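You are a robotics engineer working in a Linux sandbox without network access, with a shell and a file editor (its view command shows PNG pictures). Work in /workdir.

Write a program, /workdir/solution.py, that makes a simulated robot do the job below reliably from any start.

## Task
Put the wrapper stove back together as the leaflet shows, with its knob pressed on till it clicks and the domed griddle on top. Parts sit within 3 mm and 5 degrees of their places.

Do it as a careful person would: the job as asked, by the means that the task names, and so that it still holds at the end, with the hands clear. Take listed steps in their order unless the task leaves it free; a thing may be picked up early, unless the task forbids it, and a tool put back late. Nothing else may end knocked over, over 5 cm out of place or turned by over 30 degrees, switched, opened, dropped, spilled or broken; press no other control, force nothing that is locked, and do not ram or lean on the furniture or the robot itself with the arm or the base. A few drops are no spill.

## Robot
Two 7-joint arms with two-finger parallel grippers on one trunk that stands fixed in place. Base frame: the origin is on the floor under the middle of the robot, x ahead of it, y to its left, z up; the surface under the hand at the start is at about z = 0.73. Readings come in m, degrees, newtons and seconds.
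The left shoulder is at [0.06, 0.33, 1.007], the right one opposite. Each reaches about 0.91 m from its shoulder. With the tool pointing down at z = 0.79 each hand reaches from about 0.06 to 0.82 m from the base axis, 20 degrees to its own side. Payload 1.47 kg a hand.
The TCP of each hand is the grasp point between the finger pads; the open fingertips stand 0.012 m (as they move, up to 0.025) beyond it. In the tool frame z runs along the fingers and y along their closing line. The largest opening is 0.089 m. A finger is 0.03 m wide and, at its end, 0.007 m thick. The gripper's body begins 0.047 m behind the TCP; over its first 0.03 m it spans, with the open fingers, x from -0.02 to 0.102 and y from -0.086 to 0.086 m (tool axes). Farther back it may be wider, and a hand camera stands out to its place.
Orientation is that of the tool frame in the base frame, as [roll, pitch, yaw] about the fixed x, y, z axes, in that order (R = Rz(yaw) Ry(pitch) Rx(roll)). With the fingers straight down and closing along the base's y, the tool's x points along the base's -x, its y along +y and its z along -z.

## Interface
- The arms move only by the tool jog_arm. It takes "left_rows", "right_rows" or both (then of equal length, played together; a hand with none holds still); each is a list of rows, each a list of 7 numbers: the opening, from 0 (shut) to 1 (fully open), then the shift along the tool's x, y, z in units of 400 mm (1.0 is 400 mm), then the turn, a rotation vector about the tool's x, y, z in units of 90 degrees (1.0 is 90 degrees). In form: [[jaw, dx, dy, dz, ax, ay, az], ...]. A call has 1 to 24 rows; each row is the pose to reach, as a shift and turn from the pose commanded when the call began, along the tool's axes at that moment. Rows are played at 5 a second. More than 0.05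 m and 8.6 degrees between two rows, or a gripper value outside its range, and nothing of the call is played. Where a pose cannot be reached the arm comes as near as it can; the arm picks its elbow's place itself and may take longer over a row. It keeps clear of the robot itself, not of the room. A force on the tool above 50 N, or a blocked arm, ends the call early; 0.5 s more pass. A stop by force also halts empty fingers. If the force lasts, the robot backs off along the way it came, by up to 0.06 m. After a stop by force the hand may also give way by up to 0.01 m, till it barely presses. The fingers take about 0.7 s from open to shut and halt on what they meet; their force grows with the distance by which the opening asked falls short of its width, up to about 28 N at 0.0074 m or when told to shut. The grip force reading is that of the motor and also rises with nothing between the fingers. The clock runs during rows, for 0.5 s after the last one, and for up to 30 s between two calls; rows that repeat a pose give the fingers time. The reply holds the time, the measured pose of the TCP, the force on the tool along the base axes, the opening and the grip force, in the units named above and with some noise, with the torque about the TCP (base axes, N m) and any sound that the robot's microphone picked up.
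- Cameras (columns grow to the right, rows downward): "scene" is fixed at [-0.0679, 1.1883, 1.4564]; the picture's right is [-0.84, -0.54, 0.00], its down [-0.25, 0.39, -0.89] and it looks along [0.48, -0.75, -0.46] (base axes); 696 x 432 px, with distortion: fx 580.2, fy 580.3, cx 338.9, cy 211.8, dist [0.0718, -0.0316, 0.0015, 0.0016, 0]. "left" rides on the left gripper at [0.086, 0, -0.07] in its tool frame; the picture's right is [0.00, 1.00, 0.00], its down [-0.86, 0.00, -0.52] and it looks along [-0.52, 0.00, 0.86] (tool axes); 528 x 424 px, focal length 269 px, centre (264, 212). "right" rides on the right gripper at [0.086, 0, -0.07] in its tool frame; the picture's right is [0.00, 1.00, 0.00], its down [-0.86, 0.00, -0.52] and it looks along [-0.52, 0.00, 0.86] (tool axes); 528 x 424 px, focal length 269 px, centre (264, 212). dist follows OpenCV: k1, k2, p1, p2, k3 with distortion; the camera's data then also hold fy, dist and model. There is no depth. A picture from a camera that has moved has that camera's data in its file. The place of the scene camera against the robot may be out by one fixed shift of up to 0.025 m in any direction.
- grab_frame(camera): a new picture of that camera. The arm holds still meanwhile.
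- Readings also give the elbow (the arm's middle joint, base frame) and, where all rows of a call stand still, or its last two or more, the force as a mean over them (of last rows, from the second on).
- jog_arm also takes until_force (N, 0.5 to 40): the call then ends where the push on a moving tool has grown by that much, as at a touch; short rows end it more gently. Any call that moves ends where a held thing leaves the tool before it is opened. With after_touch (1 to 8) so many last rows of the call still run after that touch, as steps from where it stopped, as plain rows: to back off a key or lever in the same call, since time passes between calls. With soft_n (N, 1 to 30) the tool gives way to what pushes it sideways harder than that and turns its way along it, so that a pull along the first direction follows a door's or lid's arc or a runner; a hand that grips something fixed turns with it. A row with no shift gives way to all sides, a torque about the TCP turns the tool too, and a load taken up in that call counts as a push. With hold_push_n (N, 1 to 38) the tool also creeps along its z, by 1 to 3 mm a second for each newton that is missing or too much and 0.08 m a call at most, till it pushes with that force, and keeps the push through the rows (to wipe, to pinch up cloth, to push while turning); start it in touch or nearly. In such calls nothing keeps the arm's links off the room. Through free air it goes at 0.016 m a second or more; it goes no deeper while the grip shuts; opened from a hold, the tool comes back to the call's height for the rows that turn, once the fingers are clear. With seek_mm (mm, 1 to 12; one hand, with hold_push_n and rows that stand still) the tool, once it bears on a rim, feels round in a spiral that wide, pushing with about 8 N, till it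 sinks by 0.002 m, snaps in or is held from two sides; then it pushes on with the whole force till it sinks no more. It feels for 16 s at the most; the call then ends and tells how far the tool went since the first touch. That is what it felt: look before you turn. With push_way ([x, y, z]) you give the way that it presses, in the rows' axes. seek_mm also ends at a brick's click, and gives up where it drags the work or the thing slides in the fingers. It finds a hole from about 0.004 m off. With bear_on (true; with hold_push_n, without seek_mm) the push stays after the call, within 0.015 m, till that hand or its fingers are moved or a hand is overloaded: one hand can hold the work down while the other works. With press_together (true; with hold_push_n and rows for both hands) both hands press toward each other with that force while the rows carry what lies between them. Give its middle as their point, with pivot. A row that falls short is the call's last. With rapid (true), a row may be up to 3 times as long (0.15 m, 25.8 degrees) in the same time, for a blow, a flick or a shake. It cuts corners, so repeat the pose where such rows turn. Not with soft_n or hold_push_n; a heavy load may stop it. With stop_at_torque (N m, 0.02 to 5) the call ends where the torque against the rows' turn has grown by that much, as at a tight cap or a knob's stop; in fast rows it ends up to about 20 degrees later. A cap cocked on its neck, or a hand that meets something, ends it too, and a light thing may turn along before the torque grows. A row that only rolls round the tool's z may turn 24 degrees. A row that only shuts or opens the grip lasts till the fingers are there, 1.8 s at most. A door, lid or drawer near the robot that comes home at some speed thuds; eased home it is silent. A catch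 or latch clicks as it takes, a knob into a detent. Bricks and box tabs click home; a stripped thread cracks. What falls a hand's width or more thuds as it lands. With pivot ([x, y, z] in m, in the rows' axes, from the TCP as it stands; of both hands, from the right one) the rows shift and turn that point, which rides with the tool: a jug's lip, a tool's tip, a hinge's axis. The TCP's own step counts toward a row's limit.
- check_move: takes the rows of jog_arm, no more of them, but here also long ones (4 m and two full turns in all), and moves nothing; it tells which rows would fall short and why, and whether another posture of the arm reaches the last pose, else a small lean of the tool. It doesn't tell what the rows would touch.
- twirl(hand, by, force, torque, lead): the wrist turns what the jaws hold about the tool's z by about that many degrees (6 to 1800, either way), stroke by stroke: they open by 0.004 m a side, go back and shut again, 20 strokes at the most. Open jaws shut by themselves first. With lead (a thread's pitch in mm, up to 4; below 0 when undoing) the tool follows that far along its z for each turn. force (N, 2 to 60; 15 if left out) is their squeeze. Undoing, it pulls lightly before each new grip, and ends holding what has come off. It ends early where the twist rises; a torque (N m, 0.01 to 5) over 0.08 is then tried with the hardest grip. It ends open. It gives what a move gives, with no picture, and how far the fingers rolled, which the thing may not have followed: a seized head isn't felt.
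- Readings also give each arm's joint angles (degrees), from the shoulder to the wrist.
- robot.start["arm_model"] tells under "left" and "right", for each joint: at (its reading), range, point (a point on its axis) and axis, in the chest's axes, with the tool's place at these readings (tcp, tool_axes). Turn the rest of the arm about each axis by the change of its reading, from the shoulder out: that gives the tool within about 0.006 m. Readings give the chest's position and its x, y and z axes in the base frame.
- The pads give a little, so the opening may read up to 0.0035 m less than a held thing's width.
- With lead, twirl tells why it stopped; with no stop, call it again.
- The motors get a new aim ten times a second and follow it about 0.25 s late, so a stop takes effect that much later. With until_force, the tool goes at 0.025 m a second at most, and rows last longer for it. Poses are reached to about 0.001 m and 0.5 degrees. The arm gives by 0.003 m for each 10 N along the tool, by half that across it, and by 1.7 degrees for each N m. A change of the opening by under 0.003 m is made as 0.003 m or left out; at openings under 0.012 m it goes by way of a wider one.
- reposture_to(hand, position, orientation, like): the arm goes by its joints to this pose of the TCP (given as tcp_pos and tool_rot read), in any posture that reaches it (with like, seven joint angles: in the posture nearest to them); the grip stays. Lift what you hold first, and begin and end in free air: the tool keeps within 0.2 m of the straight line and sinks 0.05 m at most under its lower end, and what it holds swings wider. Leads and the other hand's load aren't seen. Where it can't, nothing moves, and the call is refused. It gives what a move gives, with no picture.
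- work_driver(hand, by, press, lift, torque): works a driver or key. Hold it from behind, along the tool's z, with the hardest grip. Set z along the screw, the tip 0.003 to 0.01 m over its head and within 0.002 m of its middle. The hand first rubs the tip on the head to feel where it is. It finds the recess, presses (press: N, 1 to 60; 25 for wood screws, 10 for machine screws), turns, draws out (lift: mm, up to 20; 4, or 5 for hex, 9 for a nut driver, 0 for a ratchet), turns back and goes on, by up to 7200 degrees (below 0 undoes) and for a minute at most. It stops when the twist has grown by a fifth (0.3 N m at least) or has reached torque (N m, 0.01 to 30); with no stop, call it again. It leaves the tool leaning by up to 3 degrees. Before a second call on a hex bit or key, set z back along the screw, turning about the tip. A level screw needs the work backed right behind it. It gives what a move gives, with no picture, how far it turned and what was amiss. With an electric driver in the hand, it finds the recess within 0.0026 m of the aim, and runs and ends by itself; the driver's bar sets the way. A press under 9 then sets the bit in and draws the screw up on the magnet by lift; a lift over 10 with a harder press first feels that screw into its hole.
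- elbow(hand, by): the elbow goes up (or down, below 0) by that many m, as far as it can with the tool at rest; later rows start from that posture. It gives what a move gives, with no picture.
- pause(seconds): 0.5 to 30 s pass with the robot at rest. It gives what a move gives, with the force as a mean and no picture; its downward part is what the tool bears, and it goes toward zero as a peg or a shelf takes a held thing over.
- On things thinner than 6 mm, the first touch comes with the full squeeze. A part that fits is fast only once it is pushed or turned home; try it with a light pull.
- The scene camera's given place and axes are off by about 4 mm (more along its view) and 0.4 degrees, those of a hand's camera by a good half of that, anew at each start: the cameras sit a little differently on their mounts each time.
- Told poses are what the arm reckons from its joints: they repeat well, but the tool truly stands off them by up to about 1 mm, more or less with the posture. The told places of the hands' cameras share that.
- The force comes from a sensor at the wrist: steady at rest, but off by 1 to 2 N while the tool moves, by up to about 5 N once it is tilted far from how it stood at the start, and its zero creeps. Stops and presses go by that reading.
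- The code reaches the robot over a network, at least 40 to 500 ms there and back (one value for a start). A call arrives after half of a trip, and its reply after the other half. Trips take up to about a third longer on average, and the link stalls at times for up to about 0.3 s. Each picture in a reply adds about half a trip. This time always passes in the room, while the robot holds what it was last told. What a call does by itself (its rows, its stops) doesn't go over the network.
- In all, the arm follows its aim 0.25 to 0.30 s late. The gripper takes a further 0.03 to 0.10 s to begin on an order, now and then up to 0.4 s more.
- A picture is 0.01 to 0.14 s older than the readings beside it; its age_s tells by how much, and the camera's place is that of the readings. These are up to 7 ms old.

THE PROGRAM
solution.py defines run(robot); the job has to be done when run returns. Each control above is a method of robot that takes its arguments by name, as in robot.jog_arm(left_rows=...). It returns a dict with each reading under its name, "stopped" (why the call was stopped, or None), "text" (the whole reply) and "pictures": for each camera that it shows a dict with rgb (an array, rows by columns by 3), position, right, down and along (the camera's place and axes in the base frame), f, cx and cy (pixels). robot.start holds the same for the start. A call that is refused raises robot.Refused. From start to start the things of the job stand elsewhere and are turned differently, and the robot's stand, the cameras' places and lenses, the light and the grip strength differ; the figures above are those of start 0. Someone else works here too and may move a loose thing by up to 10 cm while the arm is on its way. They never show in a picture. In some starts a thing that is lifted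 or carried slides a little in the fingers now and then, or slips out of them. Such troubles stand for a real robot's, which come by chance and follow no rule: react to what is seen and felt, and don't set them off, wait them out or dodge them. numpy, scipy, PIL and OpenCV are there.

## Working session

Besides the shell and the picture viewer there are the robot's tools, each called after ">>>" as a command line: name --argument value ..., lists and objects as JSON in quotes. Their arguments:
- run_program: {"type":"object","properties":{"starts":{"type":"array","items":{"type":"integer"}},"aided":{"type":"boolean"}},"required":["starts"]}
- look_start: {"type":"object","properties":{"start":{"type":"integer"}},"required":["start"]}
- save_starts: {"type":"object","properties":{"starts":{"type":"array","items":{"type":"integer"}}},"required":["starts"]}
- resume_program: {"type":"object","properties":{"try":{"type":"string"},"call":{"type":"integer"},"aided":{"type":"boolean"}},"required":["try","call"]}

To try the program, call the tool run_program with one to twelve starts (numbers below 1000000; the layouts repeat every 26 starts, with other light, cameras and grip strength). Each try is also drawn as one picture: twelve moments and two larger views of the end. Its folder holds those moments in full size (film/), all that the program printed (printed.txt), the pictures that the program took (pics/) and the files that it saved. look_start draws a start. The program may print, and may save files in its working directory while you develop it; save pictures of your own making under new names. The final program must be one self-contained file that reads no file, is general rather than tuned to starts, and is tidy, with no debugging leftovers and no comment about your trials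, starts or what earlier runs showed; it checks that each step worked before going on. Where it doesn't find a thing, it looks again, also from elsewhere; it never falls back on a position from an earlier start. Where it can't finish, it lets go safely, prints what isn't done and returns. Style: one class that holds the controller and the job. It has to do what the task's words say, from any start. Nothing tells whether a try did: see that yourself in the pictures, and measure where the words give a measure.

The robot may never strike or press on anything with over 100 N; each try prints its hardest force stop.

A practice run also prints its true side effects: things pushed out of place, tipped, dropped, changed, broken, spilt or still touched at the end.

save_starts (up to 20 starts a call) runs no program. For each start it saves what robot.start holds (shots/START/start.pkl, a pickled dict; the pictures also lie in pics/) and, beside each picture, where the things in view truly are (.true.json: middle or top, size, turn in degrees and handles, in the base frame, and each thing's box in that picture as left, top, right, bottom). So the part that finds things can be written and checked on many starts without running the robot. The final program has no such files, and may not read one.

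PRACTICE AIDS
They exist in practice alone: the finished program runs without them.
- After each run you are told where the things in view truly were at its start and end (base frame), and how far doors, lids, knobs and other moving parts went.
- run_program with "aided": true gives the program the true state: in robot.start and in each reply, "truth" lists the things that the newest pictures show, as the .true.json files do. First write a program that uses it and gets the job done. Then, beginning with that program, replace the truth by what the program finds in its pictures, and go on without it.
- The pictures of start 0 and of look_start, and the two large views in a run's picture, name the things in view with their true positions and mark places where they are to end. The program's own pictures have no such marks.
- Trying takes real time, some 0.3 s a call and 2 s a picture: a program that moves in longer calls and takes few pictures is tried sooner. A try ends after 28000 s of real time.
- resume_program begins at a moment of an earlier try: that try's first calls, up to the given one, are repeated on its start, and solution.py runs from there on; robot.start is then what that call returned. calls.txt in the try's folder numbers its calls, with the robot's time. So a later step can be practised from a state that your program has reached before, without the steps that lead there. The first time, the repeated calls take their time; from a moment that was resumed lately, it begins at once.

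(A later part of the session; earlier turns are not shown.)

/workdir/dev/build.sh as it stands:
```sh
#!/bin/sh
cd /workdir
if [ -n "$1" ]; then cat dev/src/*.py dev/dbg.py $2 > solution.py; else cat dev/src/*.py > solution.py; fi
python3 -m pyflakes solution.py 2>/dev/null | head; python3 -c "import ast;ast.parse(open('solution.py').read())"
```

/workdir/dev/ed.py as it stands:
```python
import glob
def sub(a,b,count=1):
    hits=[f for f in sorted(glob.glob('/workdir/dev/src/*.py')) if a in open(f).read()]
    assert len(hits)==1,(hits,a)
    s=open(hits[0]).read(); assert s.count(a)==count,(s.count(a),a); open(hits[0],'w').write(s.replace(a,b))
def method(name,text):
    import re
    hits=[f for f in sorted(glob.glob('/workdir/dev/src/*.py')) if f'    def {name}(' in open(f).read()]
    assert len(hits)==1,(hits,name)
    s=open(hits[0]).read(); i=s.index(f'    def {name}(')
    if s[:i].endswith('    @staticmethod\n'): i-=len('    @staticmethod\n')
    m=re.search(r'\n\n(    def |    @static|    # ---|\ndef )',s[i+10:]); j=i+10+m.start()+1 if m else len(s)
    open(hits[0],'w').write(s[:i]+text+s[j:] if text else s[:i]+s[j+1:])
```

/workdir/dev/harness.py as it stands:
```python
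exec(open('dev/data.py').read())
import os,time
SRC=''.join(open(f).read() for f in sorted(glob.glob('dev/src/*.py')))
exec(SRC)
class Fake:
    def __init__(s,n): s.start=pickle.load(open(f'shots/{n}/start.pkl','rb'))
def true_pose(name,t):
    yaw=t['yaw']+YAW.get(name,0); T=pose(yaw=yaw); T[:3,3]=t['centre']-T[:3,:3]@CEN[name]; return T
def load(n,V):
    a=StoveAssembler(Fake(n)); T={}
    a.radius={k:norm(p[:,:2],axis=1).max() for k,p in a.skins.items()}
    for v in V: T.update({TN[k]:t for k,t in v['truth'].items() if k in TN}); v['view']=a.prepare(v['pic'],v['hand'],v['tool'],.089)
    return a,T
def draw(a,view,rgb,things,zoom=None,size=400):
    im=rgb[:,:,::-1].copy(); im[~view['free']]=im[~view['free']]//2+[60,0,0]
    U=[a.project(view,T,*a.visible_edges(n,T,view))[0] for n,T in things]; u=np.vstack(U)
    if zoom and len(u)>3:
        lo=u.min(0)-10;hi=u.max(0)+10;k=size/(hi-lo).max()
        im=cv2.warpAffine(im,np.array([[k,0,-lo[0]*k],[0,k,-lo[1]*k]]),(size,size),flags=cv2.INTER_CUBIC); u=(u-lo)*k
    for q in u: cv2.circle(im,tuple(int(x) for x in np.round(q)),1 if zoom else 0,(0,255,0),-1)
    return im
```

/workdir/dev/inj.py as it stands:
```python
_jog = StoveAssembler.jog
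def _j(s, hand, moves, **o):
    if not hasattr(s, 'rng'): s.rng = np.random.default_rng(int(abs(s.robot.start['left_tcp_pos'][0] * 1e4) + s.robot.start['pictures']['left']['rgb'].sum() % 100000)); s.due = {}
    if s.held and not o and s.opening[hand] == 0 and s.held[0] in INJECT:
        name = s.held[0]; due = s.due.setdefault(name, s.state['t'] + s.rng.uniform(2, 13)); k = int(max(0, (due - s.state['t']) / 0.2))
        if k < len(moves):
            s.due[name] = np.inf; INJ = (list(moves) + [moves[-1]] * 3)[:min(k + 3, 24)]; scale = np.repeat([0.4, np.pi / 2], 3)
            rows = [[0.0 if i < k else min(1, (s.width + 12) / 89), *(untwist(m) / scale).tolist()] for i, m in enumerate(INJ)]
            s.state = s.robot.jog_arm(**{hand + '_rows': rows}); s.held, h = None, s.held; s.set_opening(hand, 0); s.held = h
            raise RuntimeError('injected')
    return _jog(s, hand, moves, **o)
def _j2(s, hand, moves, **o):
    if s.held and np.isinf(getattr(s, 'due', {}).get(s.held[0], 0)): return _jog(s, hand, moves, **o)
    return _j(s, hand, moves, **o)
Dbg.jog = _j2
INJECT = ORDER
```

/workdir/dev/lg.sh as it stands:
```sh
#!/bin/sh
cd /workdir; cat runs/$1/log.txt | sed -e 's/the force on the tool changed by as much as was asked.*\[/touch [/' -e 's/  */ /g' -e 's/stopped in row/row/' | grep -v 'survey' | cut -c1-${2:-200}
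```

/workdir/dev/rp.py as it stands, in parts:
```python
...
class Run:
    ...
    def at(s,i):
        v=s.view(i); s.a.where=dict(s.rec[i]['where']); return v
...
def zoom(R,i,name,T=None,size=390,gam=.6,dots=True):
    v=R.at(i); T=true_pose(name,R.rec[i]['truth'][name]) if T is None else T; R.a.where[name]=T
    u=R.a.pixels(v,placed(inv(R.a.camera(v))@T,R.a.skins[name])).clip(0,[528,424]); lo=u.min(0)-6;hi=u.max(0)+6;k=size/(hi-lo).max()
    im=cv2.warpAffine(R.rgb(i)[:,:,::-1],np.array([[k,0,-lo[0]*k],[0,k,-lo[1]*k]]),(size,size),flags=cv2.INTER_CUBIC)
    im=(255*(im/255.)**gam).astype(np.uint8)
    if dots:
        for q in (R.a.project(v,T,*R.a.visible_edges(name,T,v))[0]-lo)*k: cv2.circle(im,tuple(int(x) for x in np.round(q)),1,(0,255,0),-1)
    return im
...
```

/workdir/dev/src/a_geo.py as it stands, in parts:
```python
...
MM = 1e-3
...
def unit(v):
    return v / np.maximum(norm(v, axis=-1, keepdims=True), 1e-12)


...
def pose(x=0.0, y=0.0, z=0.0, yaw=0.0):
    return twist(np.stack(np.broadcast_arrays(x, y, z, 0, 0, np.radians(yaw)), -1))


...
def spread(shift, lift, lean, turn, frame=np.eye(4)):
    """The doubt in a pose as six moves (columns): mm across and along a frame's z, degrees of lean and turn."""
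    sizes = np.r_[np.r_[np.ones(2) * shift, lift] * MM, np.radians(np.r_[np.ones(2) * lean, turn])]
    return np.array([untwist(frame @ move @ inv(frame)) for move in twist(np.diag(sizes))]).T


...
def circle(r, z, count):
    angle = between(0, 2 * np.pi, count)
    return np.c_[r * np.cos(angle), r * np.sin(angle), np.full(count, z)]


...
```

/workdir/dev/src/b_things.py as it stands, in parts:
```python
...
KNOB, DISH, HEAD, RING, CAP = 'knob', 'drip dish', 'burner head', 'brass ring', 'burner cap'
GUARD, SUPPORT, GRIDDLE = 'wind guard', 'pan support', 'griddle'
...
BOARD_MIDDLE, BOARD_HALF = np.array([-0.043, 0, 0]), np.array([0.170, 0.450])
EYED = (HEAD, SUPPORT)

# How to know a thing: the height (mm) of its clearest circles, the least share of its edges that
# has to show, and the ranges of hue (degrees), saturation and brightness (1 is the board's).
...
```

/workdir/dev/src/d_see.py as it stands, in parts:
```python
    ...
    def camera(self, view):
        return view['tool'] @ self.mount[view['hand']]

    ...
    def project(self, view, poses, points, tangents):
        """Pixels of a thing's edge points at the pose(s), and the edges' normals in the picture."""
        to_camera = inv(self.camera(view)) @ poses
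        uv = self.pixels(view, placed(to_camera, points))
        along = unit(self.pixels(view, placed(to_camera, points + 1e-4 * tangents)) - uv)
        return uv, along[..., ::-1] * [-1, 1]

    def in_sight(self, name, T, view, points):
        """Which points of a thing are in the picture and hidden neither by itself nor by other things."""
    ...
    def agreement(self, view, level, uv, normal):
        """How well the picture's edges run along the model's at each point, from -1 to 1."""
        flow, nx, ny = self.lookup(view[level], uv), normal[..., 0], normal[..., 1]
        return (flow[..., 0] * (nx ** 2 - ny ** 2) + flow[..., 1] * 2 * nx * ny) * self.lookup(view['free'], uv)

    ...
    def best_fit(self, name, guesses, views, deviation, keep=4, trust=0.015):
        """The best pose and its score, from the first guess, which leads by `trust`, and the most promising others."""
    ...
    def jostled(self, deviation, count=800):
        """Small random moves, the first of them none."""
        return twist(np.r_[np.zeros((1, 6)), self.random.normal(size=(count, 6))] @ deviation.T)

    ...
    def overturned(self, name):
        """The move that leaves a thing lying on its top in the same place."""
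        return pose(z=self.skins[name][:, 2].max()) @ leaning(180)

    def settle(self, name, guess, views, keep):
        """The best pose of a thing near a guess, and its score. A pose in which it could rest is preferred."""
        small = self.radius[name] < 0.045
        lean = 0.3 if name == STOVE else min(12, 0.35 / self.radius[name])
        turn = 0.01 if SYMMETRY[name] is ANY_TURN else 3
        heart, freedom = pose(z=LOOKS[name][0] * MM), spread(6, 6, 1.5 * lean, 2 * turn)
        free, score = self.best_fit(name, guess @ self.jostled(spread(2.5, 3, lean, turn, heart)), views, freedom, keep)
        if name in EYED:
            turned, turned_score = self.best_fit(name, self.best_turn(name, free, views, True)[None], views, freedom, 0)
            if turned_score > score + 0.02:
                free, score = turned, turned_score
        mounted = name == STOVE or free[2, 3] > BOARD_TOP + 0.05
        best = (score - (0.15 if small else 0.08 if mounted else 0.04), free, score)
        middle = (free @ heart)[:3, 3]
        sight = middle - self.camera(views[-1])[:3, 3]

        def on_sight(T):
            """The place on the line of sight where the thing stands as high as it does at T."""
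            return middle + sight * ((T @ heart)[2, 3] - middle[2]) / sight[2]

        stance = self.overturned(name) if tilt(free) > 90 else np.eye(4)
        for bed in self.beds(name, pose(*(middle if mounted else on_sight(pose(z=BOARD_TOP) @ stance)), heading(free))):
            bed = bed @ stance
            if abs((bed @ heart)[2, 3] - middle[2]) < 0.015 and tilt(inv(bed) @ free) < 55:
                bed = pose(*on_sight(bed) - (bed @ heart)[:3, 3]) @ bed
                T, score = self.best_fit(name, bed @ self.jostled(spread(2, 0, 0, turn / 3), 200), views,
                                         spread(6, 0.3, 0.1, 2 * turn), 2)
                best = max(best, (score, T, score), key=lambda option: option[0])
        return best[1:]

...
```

>>> run_program --starts '[6,9]' --aided true

```text
start 6: the program ran to its end; ended at 329 s after 136 calls; force stops 0; side effects: none; picture: runs/028_start6/film.png
truly, at the start (base frame, m): drip dish middle [0.455, 0.194, 0.746], turned -90.0 degrees; burner head middle [0.634, -0.206, 0.761], turned 142.0 degrees; brass flame ring middle [0.38, -0.192, 0.743], turned -62.0 degrees; burner cap middle [0.557, -0.185, 0.746], turned 102.0 degrees; red wind guard middle [0.439, 0.405, 0.756], turned 171.0 degrees; pan support middle [0.686, 0.392, 0.776], turned -6.0 degrees; domed wrapper griddle middle [0.567, -0.358, 0.752], turned 180.0 degrees; gas knob middle [0.388, -0.051, 0.748], turned -40.0 degrees; stove body middle [0.578, -0.013, 0.788], turned -90.0 degrees; white prep board middle [0.545, -0.013, 0.734], turned -90.0 degrees
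truly, at the end (base frame, m): drip dish middle [0.455, 0.194, 0.746], turned -90.0 degrees; burner head middle [0.634, -0.206, 0.761], turned 142.0 degrees; brass flame ring middle [0.498, -0.274, 0.743], turned -17.0 degrees; burner cap middle [0.557, -0.185, 0.746], turned 102.0 degrees; red wind guard middle [0.439, 0.405, 0.756], turned 171.0 degrees; pan support middle [0.686, 0.392, 0.776], turned -6.0 degrees; domed wrapper griddle middle [0.567, -0.358, 0.752], turned 180.0 degrees; gas knob middle [0.388, -0.051, 0.748], turned -40.0 degrees; stove body middle [0.578, -0.013, 0.788], turned -90.0 degrees; white prep board middle [0.545, -0.013, 0.734], turned -90.0 degrees; stove leaflet middle [0.877, -0.009, 0.863], turned -79.0 degrees

start 9: the program ran to its end; ended at 338 s after 137 calls; force stops 0; side effects: none; picture: runs/028_start9/film.png
truly, at the start (base frame, m): drip dish middle [0.555, 0.094, 0.746], turned -90.0 degrees; burner head middle [0.753, -0.298, 0.761], turned -90.0 degrees; brass flame ring middle [0.652, -0.272, 0.743], turned 78.0 degrees; burner cap middle [0.483, -0.225, 0.746], turned -97.0 degrees; red wind guard middle [0.513, 0.319, 0.754], turned -83.0 degrees; pan support middle [0.799, 0.245, 0.777], turned -117.0 degrees; domed wrapper griddle middle [0.681, -0.488, 0.752], turned 82.0 degrees; gas knob middle [0.535, -0.481, 0.748], turned 71.0 degrees; stove body middle [0.678, -0.113, 0.788], turned -90.0 degrees; white prep board middle [0.645, -0.113, 0.734], turned -90.0 degrees
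truly, at the end (base frame, m): drip dish middle [0.555, 0.094, 0.746], turned -90.0 degrees; burner head middle [0.753, -0.298, 0.761], turned -90.0 degrees; brass flame ring middle [0.652, -0.272, 0.743], turned 78.0 degrees; burner cap middle [0.528, -0.373, 0.746], turned -94.0 degrees; red wind guard middle [0.513, 0.319, 0.754], turned -83.0 degrees; pan support middle [0.799, 0.245, 0.777], turned -117.0 degrees; domed wrapper griddle middle [0.681, -0.488, 0.752], turned 82.0 degrees; gas knob middle [0.535, -0.481, 0.748], turned 71.0 degrees; stove body middle [0.678, -0.113, 0.788], turned -90.0 degrees; white prep board middle [0.645, -0.113, 0.734], turned -90.0 degrees; stove leaflet middle [0.944, -0.147, 0.863], turned -89.0 degrees
```

```bash
cd /workdir && for r in 6 9; do dev/lg.sh 028_start$r 130 | grep -E "MISCHIEF no|CARRY|LETGO|DROP|False|tilt (9|8|1[0-9][0-9])"; done; cat > /tmp/a.py <<'E'
exec(open('dev/rp.py').read())
ims=[]
for d,n in (('028_start9',CAP),('028_start6',RING)):
    R=Run(d); row=[]
    ids=[e[2] for e in R.ev if e[0]=='see' and e[1]==n and R.rec[e[2]]['truth'][n]['tilt']>170][:2]+[e[2] for e in R.ev if e[0]=='see' and e[1]==n and 80<R.rec[e[2]]['truth'][n]['tilt']<100][:1]+[e[2] for e in R.ev if e[0]=='see' and e[1]==n][:1]
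    print(d,ids)
    for i in ids:
        t=R.rec[i]['truth'][n]; row.append(zoom(R,i,n,pose(*t['centre'][:2],t['centre'][2]-.007),size=280,dots=False,gam=.45 if n==CAP else .9))
    ims.append(np.hstack(row))
cv2.imwrite('/tmp/a.png',np.vstack(ims))
E
python3 /tmp/a.py
```

```text
[32 t103 p10] MISCHIEF no plan burner cap 90
[37 t115 p12] CARRY brass ring right yaw -90>-30 pitch 20>-70 [ 380. -192. 738.] > [ 428. -213. 764.]
[56 t156 p15] see brass ring right True sc 0.73 col 0.76 tilt 90 z 763.6 err [ 0.5 0.1 -0.4 0. 0. ]
[58 t161 p16] see brass ring right True sc 0.64 col 0.71 tilt 90 z 764.2 err [ 0.4 0.2 0.2 -0.1 0. ]
[58 t161 p16] CARRY brass ring right yaw -30>-120 pitch 40>-25 [ 427. -216. 764.] > [ 498. -273. 759.]
[61 t168 p17] see brass ring right True sc 0.84 col 0.74 tilt 90 z 764.7 err [ 0.5 0.4 0.7 -0.1 0. ]
[77 t202 p19] see brass ring right True sc 0.82 col 0.81 tilt 180 z 749.2 err [-0.1 0.3 0.7 -0. 0. ]
[79 t206 p20] see brass ring right True sc 0.82 col 0.81 tilt 180 z 749.4 err [-0. 0.5 0.9 -0. 0. ]
[83 t214 p22] MISCHIEF no plan burner head 90
[89 t227 p25] see brass ring right True sc 0.83 col 0.82 tilt 180 z 749.2 err [-0.1 0.7 0.7 -0. 0. ]
[91 t231 p26] see brass ring right True sc 0.82 col 0.71 tilt 180 z 749.4 err [-0.2 0.5 0.9 -0. 0. ]
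[91 t231 p26] CARRY brass ring right yaw -45>-30 pitch 20>-70 [ 495. -279. 749.] > [ 428. -213. 764.]
[94 t240 p27] see brass ring right True sc 0.81 col 0.73 tilt 180 z 749.6 err [-0.1 0.5 1.1 -0. 0. ]
[109 t272 p29] see brass ring right True sc 0.72 col 0.76 tilt 90 z 763.0 err [-0.1 -0.5 -1. -0.3 0. ]
[111 t276 p30] see brass ring right True sc 0.73 col 0.64 tilt 90 z 765.4 err [-0.4 -0.2 1.4 0. 0. ]
[111 t276 p30] CARRY brass ring right yaw -30>-120 pitch 40>-25 [ 426. -216. 765.] > [ 498. -273. 749.]
[114 t284 p31] see brass ring right True sc 0.84 col 0.70 tilt 90 z 764.8 err [-0.3 -0.3 0.8 0.2 0. ]
[34 t109 p10] CARRY burner cap right yaw -45>-120 pitch 20>-70 [ 483. -225. 739.] > [ 529. -313. 757.]
[54 t155 p13] see burner cap right True sc 0.89 col 0.69 tilt 91 z 756.9 err [-0.1 -0.1 -0.2 0.8 0. ]
[56 t159 p14] see burner cap right True sc 0.78 col 0.72 tilt 90 z 758.3 err [0.3 0.3 1.3 0.1 0. ]
[56 t159 p14] CARRY burner cap right yaw 60>30 pitch -25>40 [ 523. -310. 758.] > [ 529. -373. 759.]
[59 t167 p15] see burner cap right True sc 0.89 col 0.78 tilt 90 z 758.5 err [ 0.2 0.3 1.5 -0.1 0. ]
[74 t196 p17] see burner cap right True sc 0.90 col 0.85 tilt 180 z 753.3 err [ 0.7 -0. -0.7 -0. 0. ]
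[76 t200 p18] see burner cap right True sc 0.90 col 0.69 tilt 180 z 753.6 err [ 0.6 -0. -0.4 -0. 0. ]
[80 t208 p20] MISCHIEF no plan brass ring 90
[84 t218 p22] MISCHIEF no plan burner head 90
[86 t224 p23] see burner cap right True sc 0.90 col 0.75 tilt 180 z 753.2 err [ 0.2 0.6 -0.8 -0. 0. ]
[88 t229 p24] see burner cap right True sc 0.90 col 0.64 tilt 180 z 753.7 err [ 0.2 0.2 -0.3 -0. 0. ]
[88 t229 p24] CARRY burner cap right yaw -60>-120 pitch 20>-70 [ 523. -376. 754.] > [ 529. -313. 757.]
[91 t241 p25] see burner cap right True sc 0.89 col 0.79 tilt 180 z 754.8 err [ 0.4 0.1 0.8 -0. 0. ]
[107 t276 p27] see burner cap right True sc 0.90 col 0.71 tilt 89 z 756.7 err [-0.5 -0.5 -0.2 -0.8 0. ]
[109 t280 p28] see burner cap right True sc 0.83 col 0.69 tilt 93 z 758.7 err [-0.3 -0.1 1.3 3.3 0. ]
[109 t280 p28] CARRY burner cap right yaw 61>30 pitch -28>40 [ 528. -313. 759.] > [ 529. -373. 746.]
[112 t288 p29] see burner cap right True sc 0.89 col 0.77 tilt 90 z 758.8 err [-0.2 0.1 1.8 0. 0. ]
028_start9 [17, 18, 13, 9]
028_start6 [19, 20, 15, 11]
```

View /tmp/a.png

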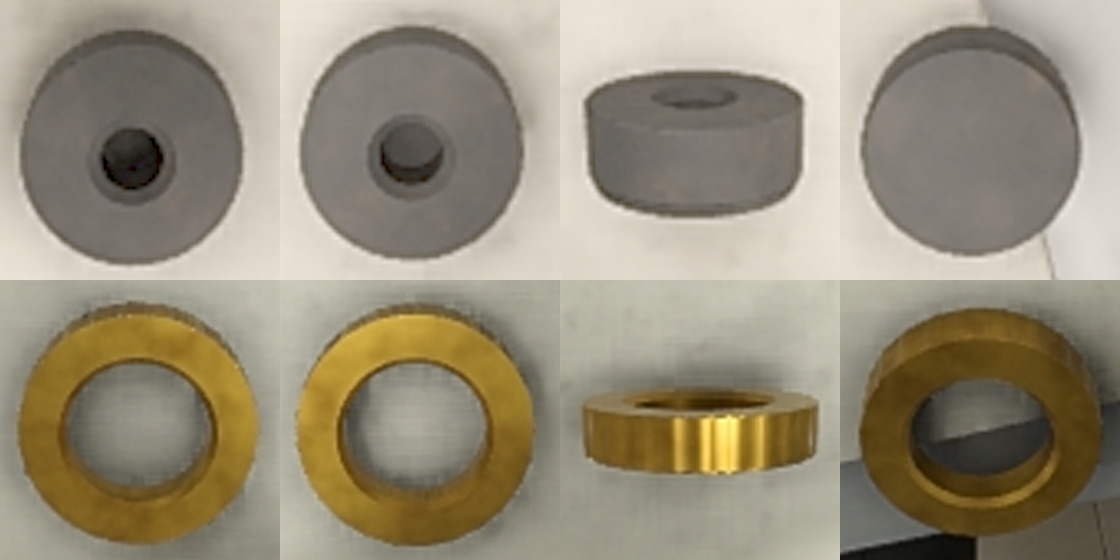

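```bash
cd /workdir && python3 - <<'E'
import sys; sys.path.insert(0,'dev')
from ed import *
sub('''    def settle(self''','''    def hole_sign(self, name, T, views):
        """Above zero if the pictures show a hole in a part's underside, below if that face shows and is plain."""
        ring, sign = circle(1, 0, 24), 0
        for view in views:
            facing = -unit((inv(T) @ self.camera(view))[:3, 3])[2]
            if facing > 0.3 and self.in_sight(name, T, view, ring * 0.008 - [0, 0, MM]).mean() > 0.7:
                uv, normal = self.project(view, T @ self.jostled(spread(0.8, 0, 0, 0), 30), ring * HOLES[name] * MM,
                                          np.cross([0, 0, 1], ring))
                sign += facing * (self.agreement(view, 'fine', uv, normal).mean(1).max() - 0.33)
        return sign

    def which_way_up(self, name, T, views):
        """Of the two poses of a puck that have the same outline, the one that the pictures speak for."""
        twins = T, T @ self.overturned(name)
        if name == RING:
            return min(twins, key=tilt)
        return max(twins, key=lambda twin: self.hole_sign(name, twin, views))

    def settle(self''')
sub('''        if name in EYED:
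            turned, turned_score''','''        if name in self.handled & {KNOB, RING, CAP}:
            free, score = self.best_fit(name, self.which_way_up(name, free, views)[None], views, freedom, 0)
        if name in EYED:
            turned, turned_score''')
sub("EYED = (HEAD, SUPPORT)\n","EYED = (HEAD, SUPPORT)\nHOLES = {KNOB: 4.1, CAP: 5.2}\n")
E
cat > dev/t13.py <<'E'
exec(open('dev/rp.py').read())
import sys
np.set_printoptions(precision=2,suppress=True,linewidth=200)
res={}
for d in sorted(sum([glob.glob(f'runs/{r}*') for r in sys.argv[1:]],[])):
    R=Run(os.path.basename(d)); a=R.a
    for e in R.ev:
        if e[0]=='see' and e[1] in HOLES and e[3]:
            n,i,T=e[1],e[2],e[5]; t=R.rec[i]['truth'].get(n)
            if t is None: continue
            v=R.at(i); s=[a.hole_sign(n,Z,[v]) for Z in (T,T@a.overturned(n))]
            res.setdefault((n,int(round(t['tilt']/90))),[]).append(s[0]-s[1])
for k,x in sorted(res.items()): print(k,len(x),np.sort(x)[:8],np.median(x))
E
(ulimit -v 2500000; timeout 550 python3 dev/t13.py 022 023 027 028)
```

```text
('burner cap', 0) 127 [0.12 0.15 0.16 0.18 0.18 0.19 0.19 0.19] 0.25494255647699926
('burner cap', 1) 6 [0 0 0 0 0 0] 0.0
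('burner cap', 2) 5 [0.41 0.41 0.41 0.54 0.61] 0.41000560259735275
('knob', 0) 137 [0.1  0.11 0.13 0.14 0.14 0.15 0.15 0.17] 0.27321356061760477
('knob', 1) 12 [0. 0. 0. 0. 0. 0. 0. 0.] 0.0
('knob', 2) 22 [0.54 0.55 0.56 0.56 0.56 0.56 0.56 0.56] 0.5831809548264106
```

```bash
cd /workdir && dev/build.sh dbg dev/inj.py
```

```text
(no output)
```

>>> run_program --starts '[47,48,49,50,51,52,53,54]' --aided true

```text
start 47: the program ran to its end; ended at 983 s after 388 calls; force stops 0; side effects: none; picture: runs/029_start47/film.png
truly, at the start (base frame, m): drip dish middle [0.455, 0.044, 0.746], turned -90.0 degrees; burner head middle [0.597, -0.335, 0.761], turned 49.0 degrees; brass flame ring middle [0.382, -0.336, 0.743], turned -65.0 degrees; burner cap middle [0.385, -0.185, 0.746], turned -55.0 degrees; red wind guard middle [0.414, 0.271, 0.754], turned 157.0 degrees; pan support middle [0.701, 0.202, 0.777], turned 69.0 degrees; domed wrapper griddle middle [0.608, -0.562, 0.752], turned 62.0 degrees; gas knob middle [0.408, -0.458, 0.748], turned 128.0 degrees; stove body middle [0.578, -0.163, 0.788], turned -90.0 degrees; white prep board middle [0.545, -0.163, 0.734], turned -90.0 degrees
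truly, at the end (base frame, m): drip dish middle [0.588, -0.163, 0.812], turned -120.0 degrees; burner head middle [0.581, -0.163, 0.834], turned -90.0 degrees; brass flame ring middle [0.589, -0.163, 0.84], turned -51.0 degrees; burner cap middle [0.588, -0.162, 0.854], turned -54.0 degrees; red wind guard middle [0.587, -0.163, 0.826], turned 51.0 degrees; pan support middle [0.588, -0.163, 0.843], turned 90.0 degrees; domed wrapper griddle middle [0.608, -0.562, 0.752], turned 62.0 degrees; gas knob middle [0.49, -0.241, 0.816], turned 155.0 degrees; stove body middle [0.578, -0.163, 0.788], turned -90.0 degrees; white prep board middle [0.545, -0.163, 0.734], turned -90.0 degrees
Starting afresh: injected.
Starting afresh: injected.
Starting afresh: injected.
Starting afresh: injected.
Starting afresh: the griddle has been moved.
Starting afresh: the griddle has been moved.
Starting afresh: the griddle has been moved.
Starting afresh: the griddle has been moved.
Starting afresh: the griddle has been moved.
Starting afresh: the griddle has been moved.
Giving up: the griddle has been moved. Not in place: griddle.

start 48: the program ran to its end; ended at 1033 s after 447 calls; force stops 0; side effects: none; picture: runs/029_start48/film.png
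truly, at the start (base frame, m): drip dish middle [0.555, 0.094, 0.746], turned -90.0 degrees; burner head middle [0.753, -0.298, 0.761], turned -90.0 degrees; brass flame ring middle [0.503, -0.101, 0.743], turned 7.0 degrees; burner cap middle [0.518, -0.327, 0.746], turned -156.0 degrees; red wind guard middle [0.538, 0.251, 0.756], turned -81.0 degrees; pan support middle [0.809, 0.277, 0.776], turned -12.0 degrees; domed wrapper griddle middle [0.742, -0.549, 0.752], turned -57.0 degrees; gas knob middle [0.503, -0.253, 0.748], turned -68.0 degrees; stove body middle [0.678, -0.113, 0.788], turned -90.0 degrees; white prep board middle [0.645, -0.113, 0.734], turned -90.0 degrees
truly, at the end (base frame, m): drip dish middle [0.689, -0.112, 0.812], turned -105.0 degrees; red wind guard middle [0.69, -0.112, 0.826], turned -112.0 degrees; pan support middle [0.688, -0.113, 0.843], turned -90.0 degrees; domed wrapper griddle middle [0.688, -0.06, 0.886], turned 90.0 degrees; gas knob middle [0.59, -0.191, 0.816], turned -56.0 degrees
Starting afresh: injected.
Starting afresh: injected.
Starting afresh: the right arm was held up: stopped in row 5 (right hand): the held thing left the tool; the commanded pose is now the measured one.
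Starting afresh: injected.
Starting afresh: the right arm was held up: stopped in row 5 (right hand): the held thing left the tool; the commanded pose is now the measured one.
Starting afresh: injected.
Starting afresh: injected.
Starting afresh: injected.
The stove is put together.

start 49: the program ran to its end; ended at 2163 s after 712 calls; force stops 0; side effects: none; picture: runs/029_start49/film.png
truly, at the start (base frame, m): drip dish middle [0.505, 0.144, 0.746], turned -90.0 degrees; burner head middle [0.718, -0.242, 0.761], turned -150.0 degrees; brass flame ring middle [0.427, -0.061, 0.743], turned 129.0 degrees; burner cap middle [0.593, -0.245, 0.746], turned 152.0 degrees; red wind guard middle [0.5, 0.349, 0.756], turned 79.0 degrees; pan support middle [0.746, 0.325, 0.776], turned 107.0 degrees; domed wrapper griddle middle [0.694, -0.461, 0.754], turned 91.0 degrees; gas knob middle [0.466, -0.182, 0.748], turned 100.0 degrees; stove body middle [0.628, -0.063, 0.788], turned -90.0 degrees; white prep board middle [0.595, -0.063, 0.734], turned -90.0 degrees
truly, at the end (base frame, m): drip dish middle [0.637, -0.063, 0.812], turned -88.0 degrees; burner head middle [0.631, -0.063, 0.834], turned -90.0 degrees; brass flame ring middle [0.638, -0.063, 0.84], turned 85.0 degrees; burner cap middle [0.638, -0.063, 0.854], turned -144.0 degrees; red wind guard middle [0.636, -0.064, 0.826], turned 51.0 degrees; pan support middle [0.638, -0.063, 0.843], turned 90.0 degrees; domed wrapper griddle middle [0.638, -0.01, 0.886], turned 90.0 degrees; gas knob middle [0.54, -0.141, 0.816], turned 101.0 degrees
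Starting afresh: injected.
Starting afresh: injected.
Starting afresh: injected.
Starting afresh: injected.
Starting afresh: injected.
Starting afresh: injected.
Starting afresh: the pan support is not to be found.
Starting afresh: the pan support is not to be found.
Starting afresh: injected.
The stove is put together.

start 50: the program ran to its end; ended at 1148 s after 441 calls; force stops 0; side effects: stove guard was dropped, not set down; stove head was dropped, not set down; stove pan was dropped, not set down; picture: runs/029_start50/film.png
truly, at the start (base frame, m): drip dish middle [0.505, 0.144, 0.746], turned -90.0 degrees; burner head middle [0.458, -0.271, 0.761], turned 79.0 degrees; brass flame ring middle [0.645, -0.282, 0.743], turned 64.0 degrees; burner cap middle [0.535, -0.298, 0.746], turned 66.0 degrees; red wind guard middle [0.497, 0.309, 0.756], turned -90.0 degrees; pan support middle [0.751, 0.284, 0.777], turned -9.0 degrees; domed wrapper griddle middle [0.603, -0.495, 0.752], turned -158.0 degrees; gas knob middle [0.435, -0.146, 0.748], turned -66.0 degrees; stove body middle [0.628, -0.063, 0.788], turned -90.0 degrees
truly, at the end (base frame, m): drip dish middle [0.638, -0.064, 0.812], turned -105.0 degrees; burner head middle [0.631, -0.064, 0.834], turned -90.0 degrees; brass flame ring middle [0.638, -0.063, 0.84], turned 79.0 degrees; burner cap middle [0.638, -0.063, 0.854], turned 122.0 degrees; red wind guard middle [0.638, -0.063, 0.826], turned -141.0 degrees; pan support middle [0.638, -0.064, 0.843], turned -90.0 degrees; domed wrapper griddle middle [0.639, -0.01, 0.886], turned 89.0 degrees; gas knob middle [0.54, -0.141, 0.816], turned -65.0 degrees
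Starting afresh: injected.
Starting afresh: injected.
Starting afresh: injected.
Starting afresh: the burner head has been moved.
Starting afresh: injected.
Starting afresh: injected.
Starting afresh: injected.
Starting afresh: injected.
The stove is put together.

start 51: the program ran to its end; ended at 1361 s after 546 calls; force stops 0; side effects: none; picture: runs/029_start51/film.png
truly, at the start (base frame, m): drip dish middle [0.482, 0.187, 0.746], turned -94.0 degrees; burner head middle [0.703, -0.198, 0.761], turned -90.0 degrees; brass flame ring middle [0.603, -0.19, 0.743], turned 38.0 degrees; burner cap middle [0.487, -0.18, 0.746], turned 120.0 degrees; red wind guard middle [0.458, 0.377, 0.756], turned 2.0 degrees; pan support middle [0.707, 0.379, 0.777], turned 61.0 degrees; domed wrapper griddle middle [0.677, -0.421, 0.752], turned -54.0 degrees; gas knob middle [0.437, -0.254, 0.748], turned 60.0 degrees; stove body middle [0.628, -0.013, 0.788], turned -90.0 degrees; white prep board middle [0.595, -0.013, 0.734], turned -90.0 degrees
truly, at the end (base frame, m): drip dish middle [0.638, -0.013, 0.812], turned -108.0 degrees; burner head middle [0.631, -0.014, 0.834], turned -90.0 degrees; red wind guard middle [0.639, -0.014, 0.826], turned -44.0 degrees; pan support middle [0.638, -0.013, 0.843], turned 90.0 degrees; domed wrapper griddle middle [0.639, 0.039, 0.886], turned 90.0 degrees; gas knob middle [0.54, -0.091, 0.816], turned 89.0 degrees
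Starting afresh: the knob has been moved.
Starting afresh: injected.
Starting afresh: injected.
Starting afresh: the right arm was held up: stopped in row 6 (right hand): the held thing left the tool; the commanded pose is now the measured one.
Starting afresh: injected.
Starting afresh: injected.
Starting afresh: the left arm was held up: stopped in row 7 (left hand): the held thing left the tool; the commanded pose is now the measured one.
Starting afresh: injected.
Starting afresh: injected.
Starting afresh: the griddle is not to be found.
The stove is put together.

start 52: the program ran to its end; ended at 3941 s after 1239 calls; force stops 0; side effects: none; picture: runs/029_start52/film.png
truly, at the start (base frame, m): drip dish middle [0.505, 0.244, 0.746], turned -90.0 degrees; burner head middle [0.61, -0.163, 0.761], turned 111.0 degrees; brass flame ring middle [0.441, -0.079, 0.743], turned -159.0 degrees; burner cap middle [0.508, -0.328, 0.746], turned 96.0 degrees; red wind guard middle [0.453, 0.464, 0.754], turned -112.0 degrees; pan support middle [0.748, 0.416, 0.777], turned -174.0 degrees; domed wrapper griddle middle [0.696, -0.371, 0.753], turned -173.0 degrees; gas knob middle [0.464, 0.095, 0.748], turned -29.0 degrees; stove body middle [0.628, 0.037, 0.788], turned -90.0 degrees; white prep board middle [0.595, 0.037, 0.734], turned -90.0 degrees
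truly, at the end (base frame, m): drip dish middle [0.638, 0.038, 0.812], turned -105.0 degrees; burner head middle [0.63, 0.037, 0.834], turned -90.0 degrees; brass flame ring middle [0.637, 0.037, 0.84], turned -145.0 degrees; burner cap middle [0.638, 0.037, 0.854], turned 111.0 degrees; red wind guard middle [0.638, 0.037, 0.826], turned -164.0 degrees; pan support middle [0.685, 0.233, 0.807], turned 139.0 degrees; domed wrapper griddle middle [0.696, -0.372, 0.753], turned -173.0 degrees; gas knob middle [0.54, -0.041, 0.816], turned -44.0 degrees
Starting afresh: injected.
Starting afresh: injected.
Starting afresh: injected.
Starting afresh: injected.
Starting afresh: injected.
Starting afresh: the pan support is not to be found.
Starting afresh: the pan support is not to be found.
Starting afresh: the pan support is not to be found.
Starting afresh: the pan support is not to be found.
Starting afresh: the pan support is not to be found.
Giving up: the pan support is not to be found. Not in place: pan support, griddle.

start 53: the program ran to its end; ended at 1244 s after 479 calls; force stops 0; side effects: stove head was dropped, not set down; stove support was dropped, not set down; stove cap was dropped, not set down; picture: runs/029_start53/film.png
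truly, at the start (base frame, m): drip dish middle [0.555, 0.094, 0.746], turned -90.0 degrees; burner head middle [0.596, -0.325, 0.761], turned -64.0 degrees; brass flame ring middle [0.498, -0.151, 0.743], turned 76.0 degrees; burner cap middle [0.482, -0.42, 0.746], turned 118.0 degrees; red wind guard middle [0.545, 0.288, 0.756], turned -132.0 degrees; pan support middle [0.782, 0.237, 0.777], turned -169.0 degrees; domed wrapper griddle middle [0.682, -0.554, 0.752], turned -113.0 degrees; gas knob middle [0.469, -0.244, 0.746], turned 129.0 degrees; stove body middle [0.678, -0.113, 0.788], turned -90.0 degrees; white prep board middle [0.645, -0.113, 0.734], turned -90.0 degrees
truly, at the end (base frame, m): drip dish middle [0.688, -0.113, 0.812], turned -105.0 degrees; burner head middle [0.681, -0.113, 0.834], turned -90.0 degrees; brass flame ring middle [0.688, -0.113, 0.84], turned 73.0 degrees; burner cap middle [0.689, -0.112, 0.854], turned 143.0 degrees; red wind guard middle [0.687, -0.113, 0.826], turned 147.0 degrees; pan support middle [0.688, -0.114, 0.843], turned 90.0 degrees; domed wrapper griddle middle [0.688, -0.061, 0.886], turned 90.0 degrees; gas knob middle [0.59, -0.191, 0.816], turned 146.0 degrees
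Starting afresh: injected.
Starting afresh: injected.
Starting afresh: injected.
Starting afresh: injected.
Starting afresh: the brass ring has been moved.
Starting afresh: injected.
Starting afresh: injected.
Starting afresh: injected.
Starting afresh: injected.
The stove is put together.

start 54: the program ran to its end; ended at 1010 s after 410 calls; force stops 0; side effects: none; picture: runs/029_start54/film.png
truly, at the start (base frame, m): drip dish middle [0.455, 0.144, 0.746], turned -90.0 degrees; burner head middle [0.37, -0.1, 0.761], turned -67.0 degrees; brass flame ring middle [0.565, -0.248, 0.743], turned -90.0 degrees; burner cap middle [0.423, -0.268, 0.746], turned -58.0 degrees; red wind guard middle [0.417, 0.39, 0.754], turned -123.0 degrees; pan support middle [0.666, 0.278, 0.777], turned -170.0 degrees; domed wrapper griddle middle [0.609, -0.452, 0.752], turned -9.0 degrees; gas knob middle [0.389, -0.183, 0.748], turned -2.0 degrees; stove body middle [0.578, -0.063, 0.788], turned -90.0 degrees; white prep board middle [0.545, -0.063, 0.734], turned -90.0 degrees
truly, at the end (base frame, m): drip dish middle [0.589, -0.063, 0.812], turned -104.0 degrees; burner head middle [0.581, -0.064, 0.834], turned -90.0 degrees; brass flame ring middle [0.589, -0.063, 0.84], turned -79.0 degrees; burner cap middle [0.588, -0.064, 0.854], turned -44.0 degrees; red wind guard middle [0.588, -0.063, 0.826], turned -155.0 degrees; pan support middle [0.588, -0.063, 0.843], turned 90.0 degrees; domed wrapper griddle middle [0.588, -0.01, 0.886], turned 90.0 degrees; gas knob middle [0.49, -0.141, 0.816], turned -1.0 degrees
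Starting afresh: injected.
Starting afresh: injected.
Starting afresh: the left arm was held up: stopped in row 6 (left hand): the held thing left the tool; the commanded pose is now the measured one.
Starting afresh: the right arm was held up: stopped in row 7 (right hand): the held thing left the tool; the commanded pose is now the measured one.
Starting afresh: injected.
Starting afresh: injected.
Starting afresh: injected.
Starting afresh: injected.
Starting afresh: injected.
The stove is put together.
```

```bash
cd /workdir; wc -l dev/src/*.py; cat dev/sm.sh dev/lg.sh dev/build.sh; ls
```

```text
  299 dev/src/a_geo.py
   82 dev/src/b_things.py
  179 dev/src/c_motion.py
  349 dev/src/d_see.py
  154 dev/src/e_plan.py
  114 dev/src/f_look.py
  233 dev/src/g_job.py
 1410 total
#!/bin/sh
cd /workdir; for d in runs/$1_start*; do echo "== $(basename $d) $(grep END $d/log.txt)"; dev/lg.sh $(basename $d) 150 | grep -E "DROP|LANDED|LETGO R|seek|seated.*False|held\?" | grep -v 'held thing left' | grep -v 'seated griddle False.*yaw -*[0-9][0-9]' | sed -e 's/^\[\([0-9]*\) t[0-9]* /[\1 /' -e 's/LETGO RuntimeError: the//' | head -${2:-12}; done
#!/bin/sh
cd /workdir; cat runs/$1/log.txt | sed -e 's/the force on the tool changed by as much as was asked.*\[/touch [/' -e 's/  */ /g' -e 's/stopped in row/row/' | grep -v 'survey' | cut -c1-${2:-200}
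#!/bin/sh
cd /workdir
if [ -n "$1" ]; then cat dev/src/*.py dev/dbg.py $2 > solution.py; else cat dev/src/*.py > solution.py; fi
python3 -m pyflakes solution.py 2>/dev/null | head; python3 -c "import ast;ast.parse(open('solution.py').read())"
dev
o.png
pics
runs
shots
solution.py
start0
```

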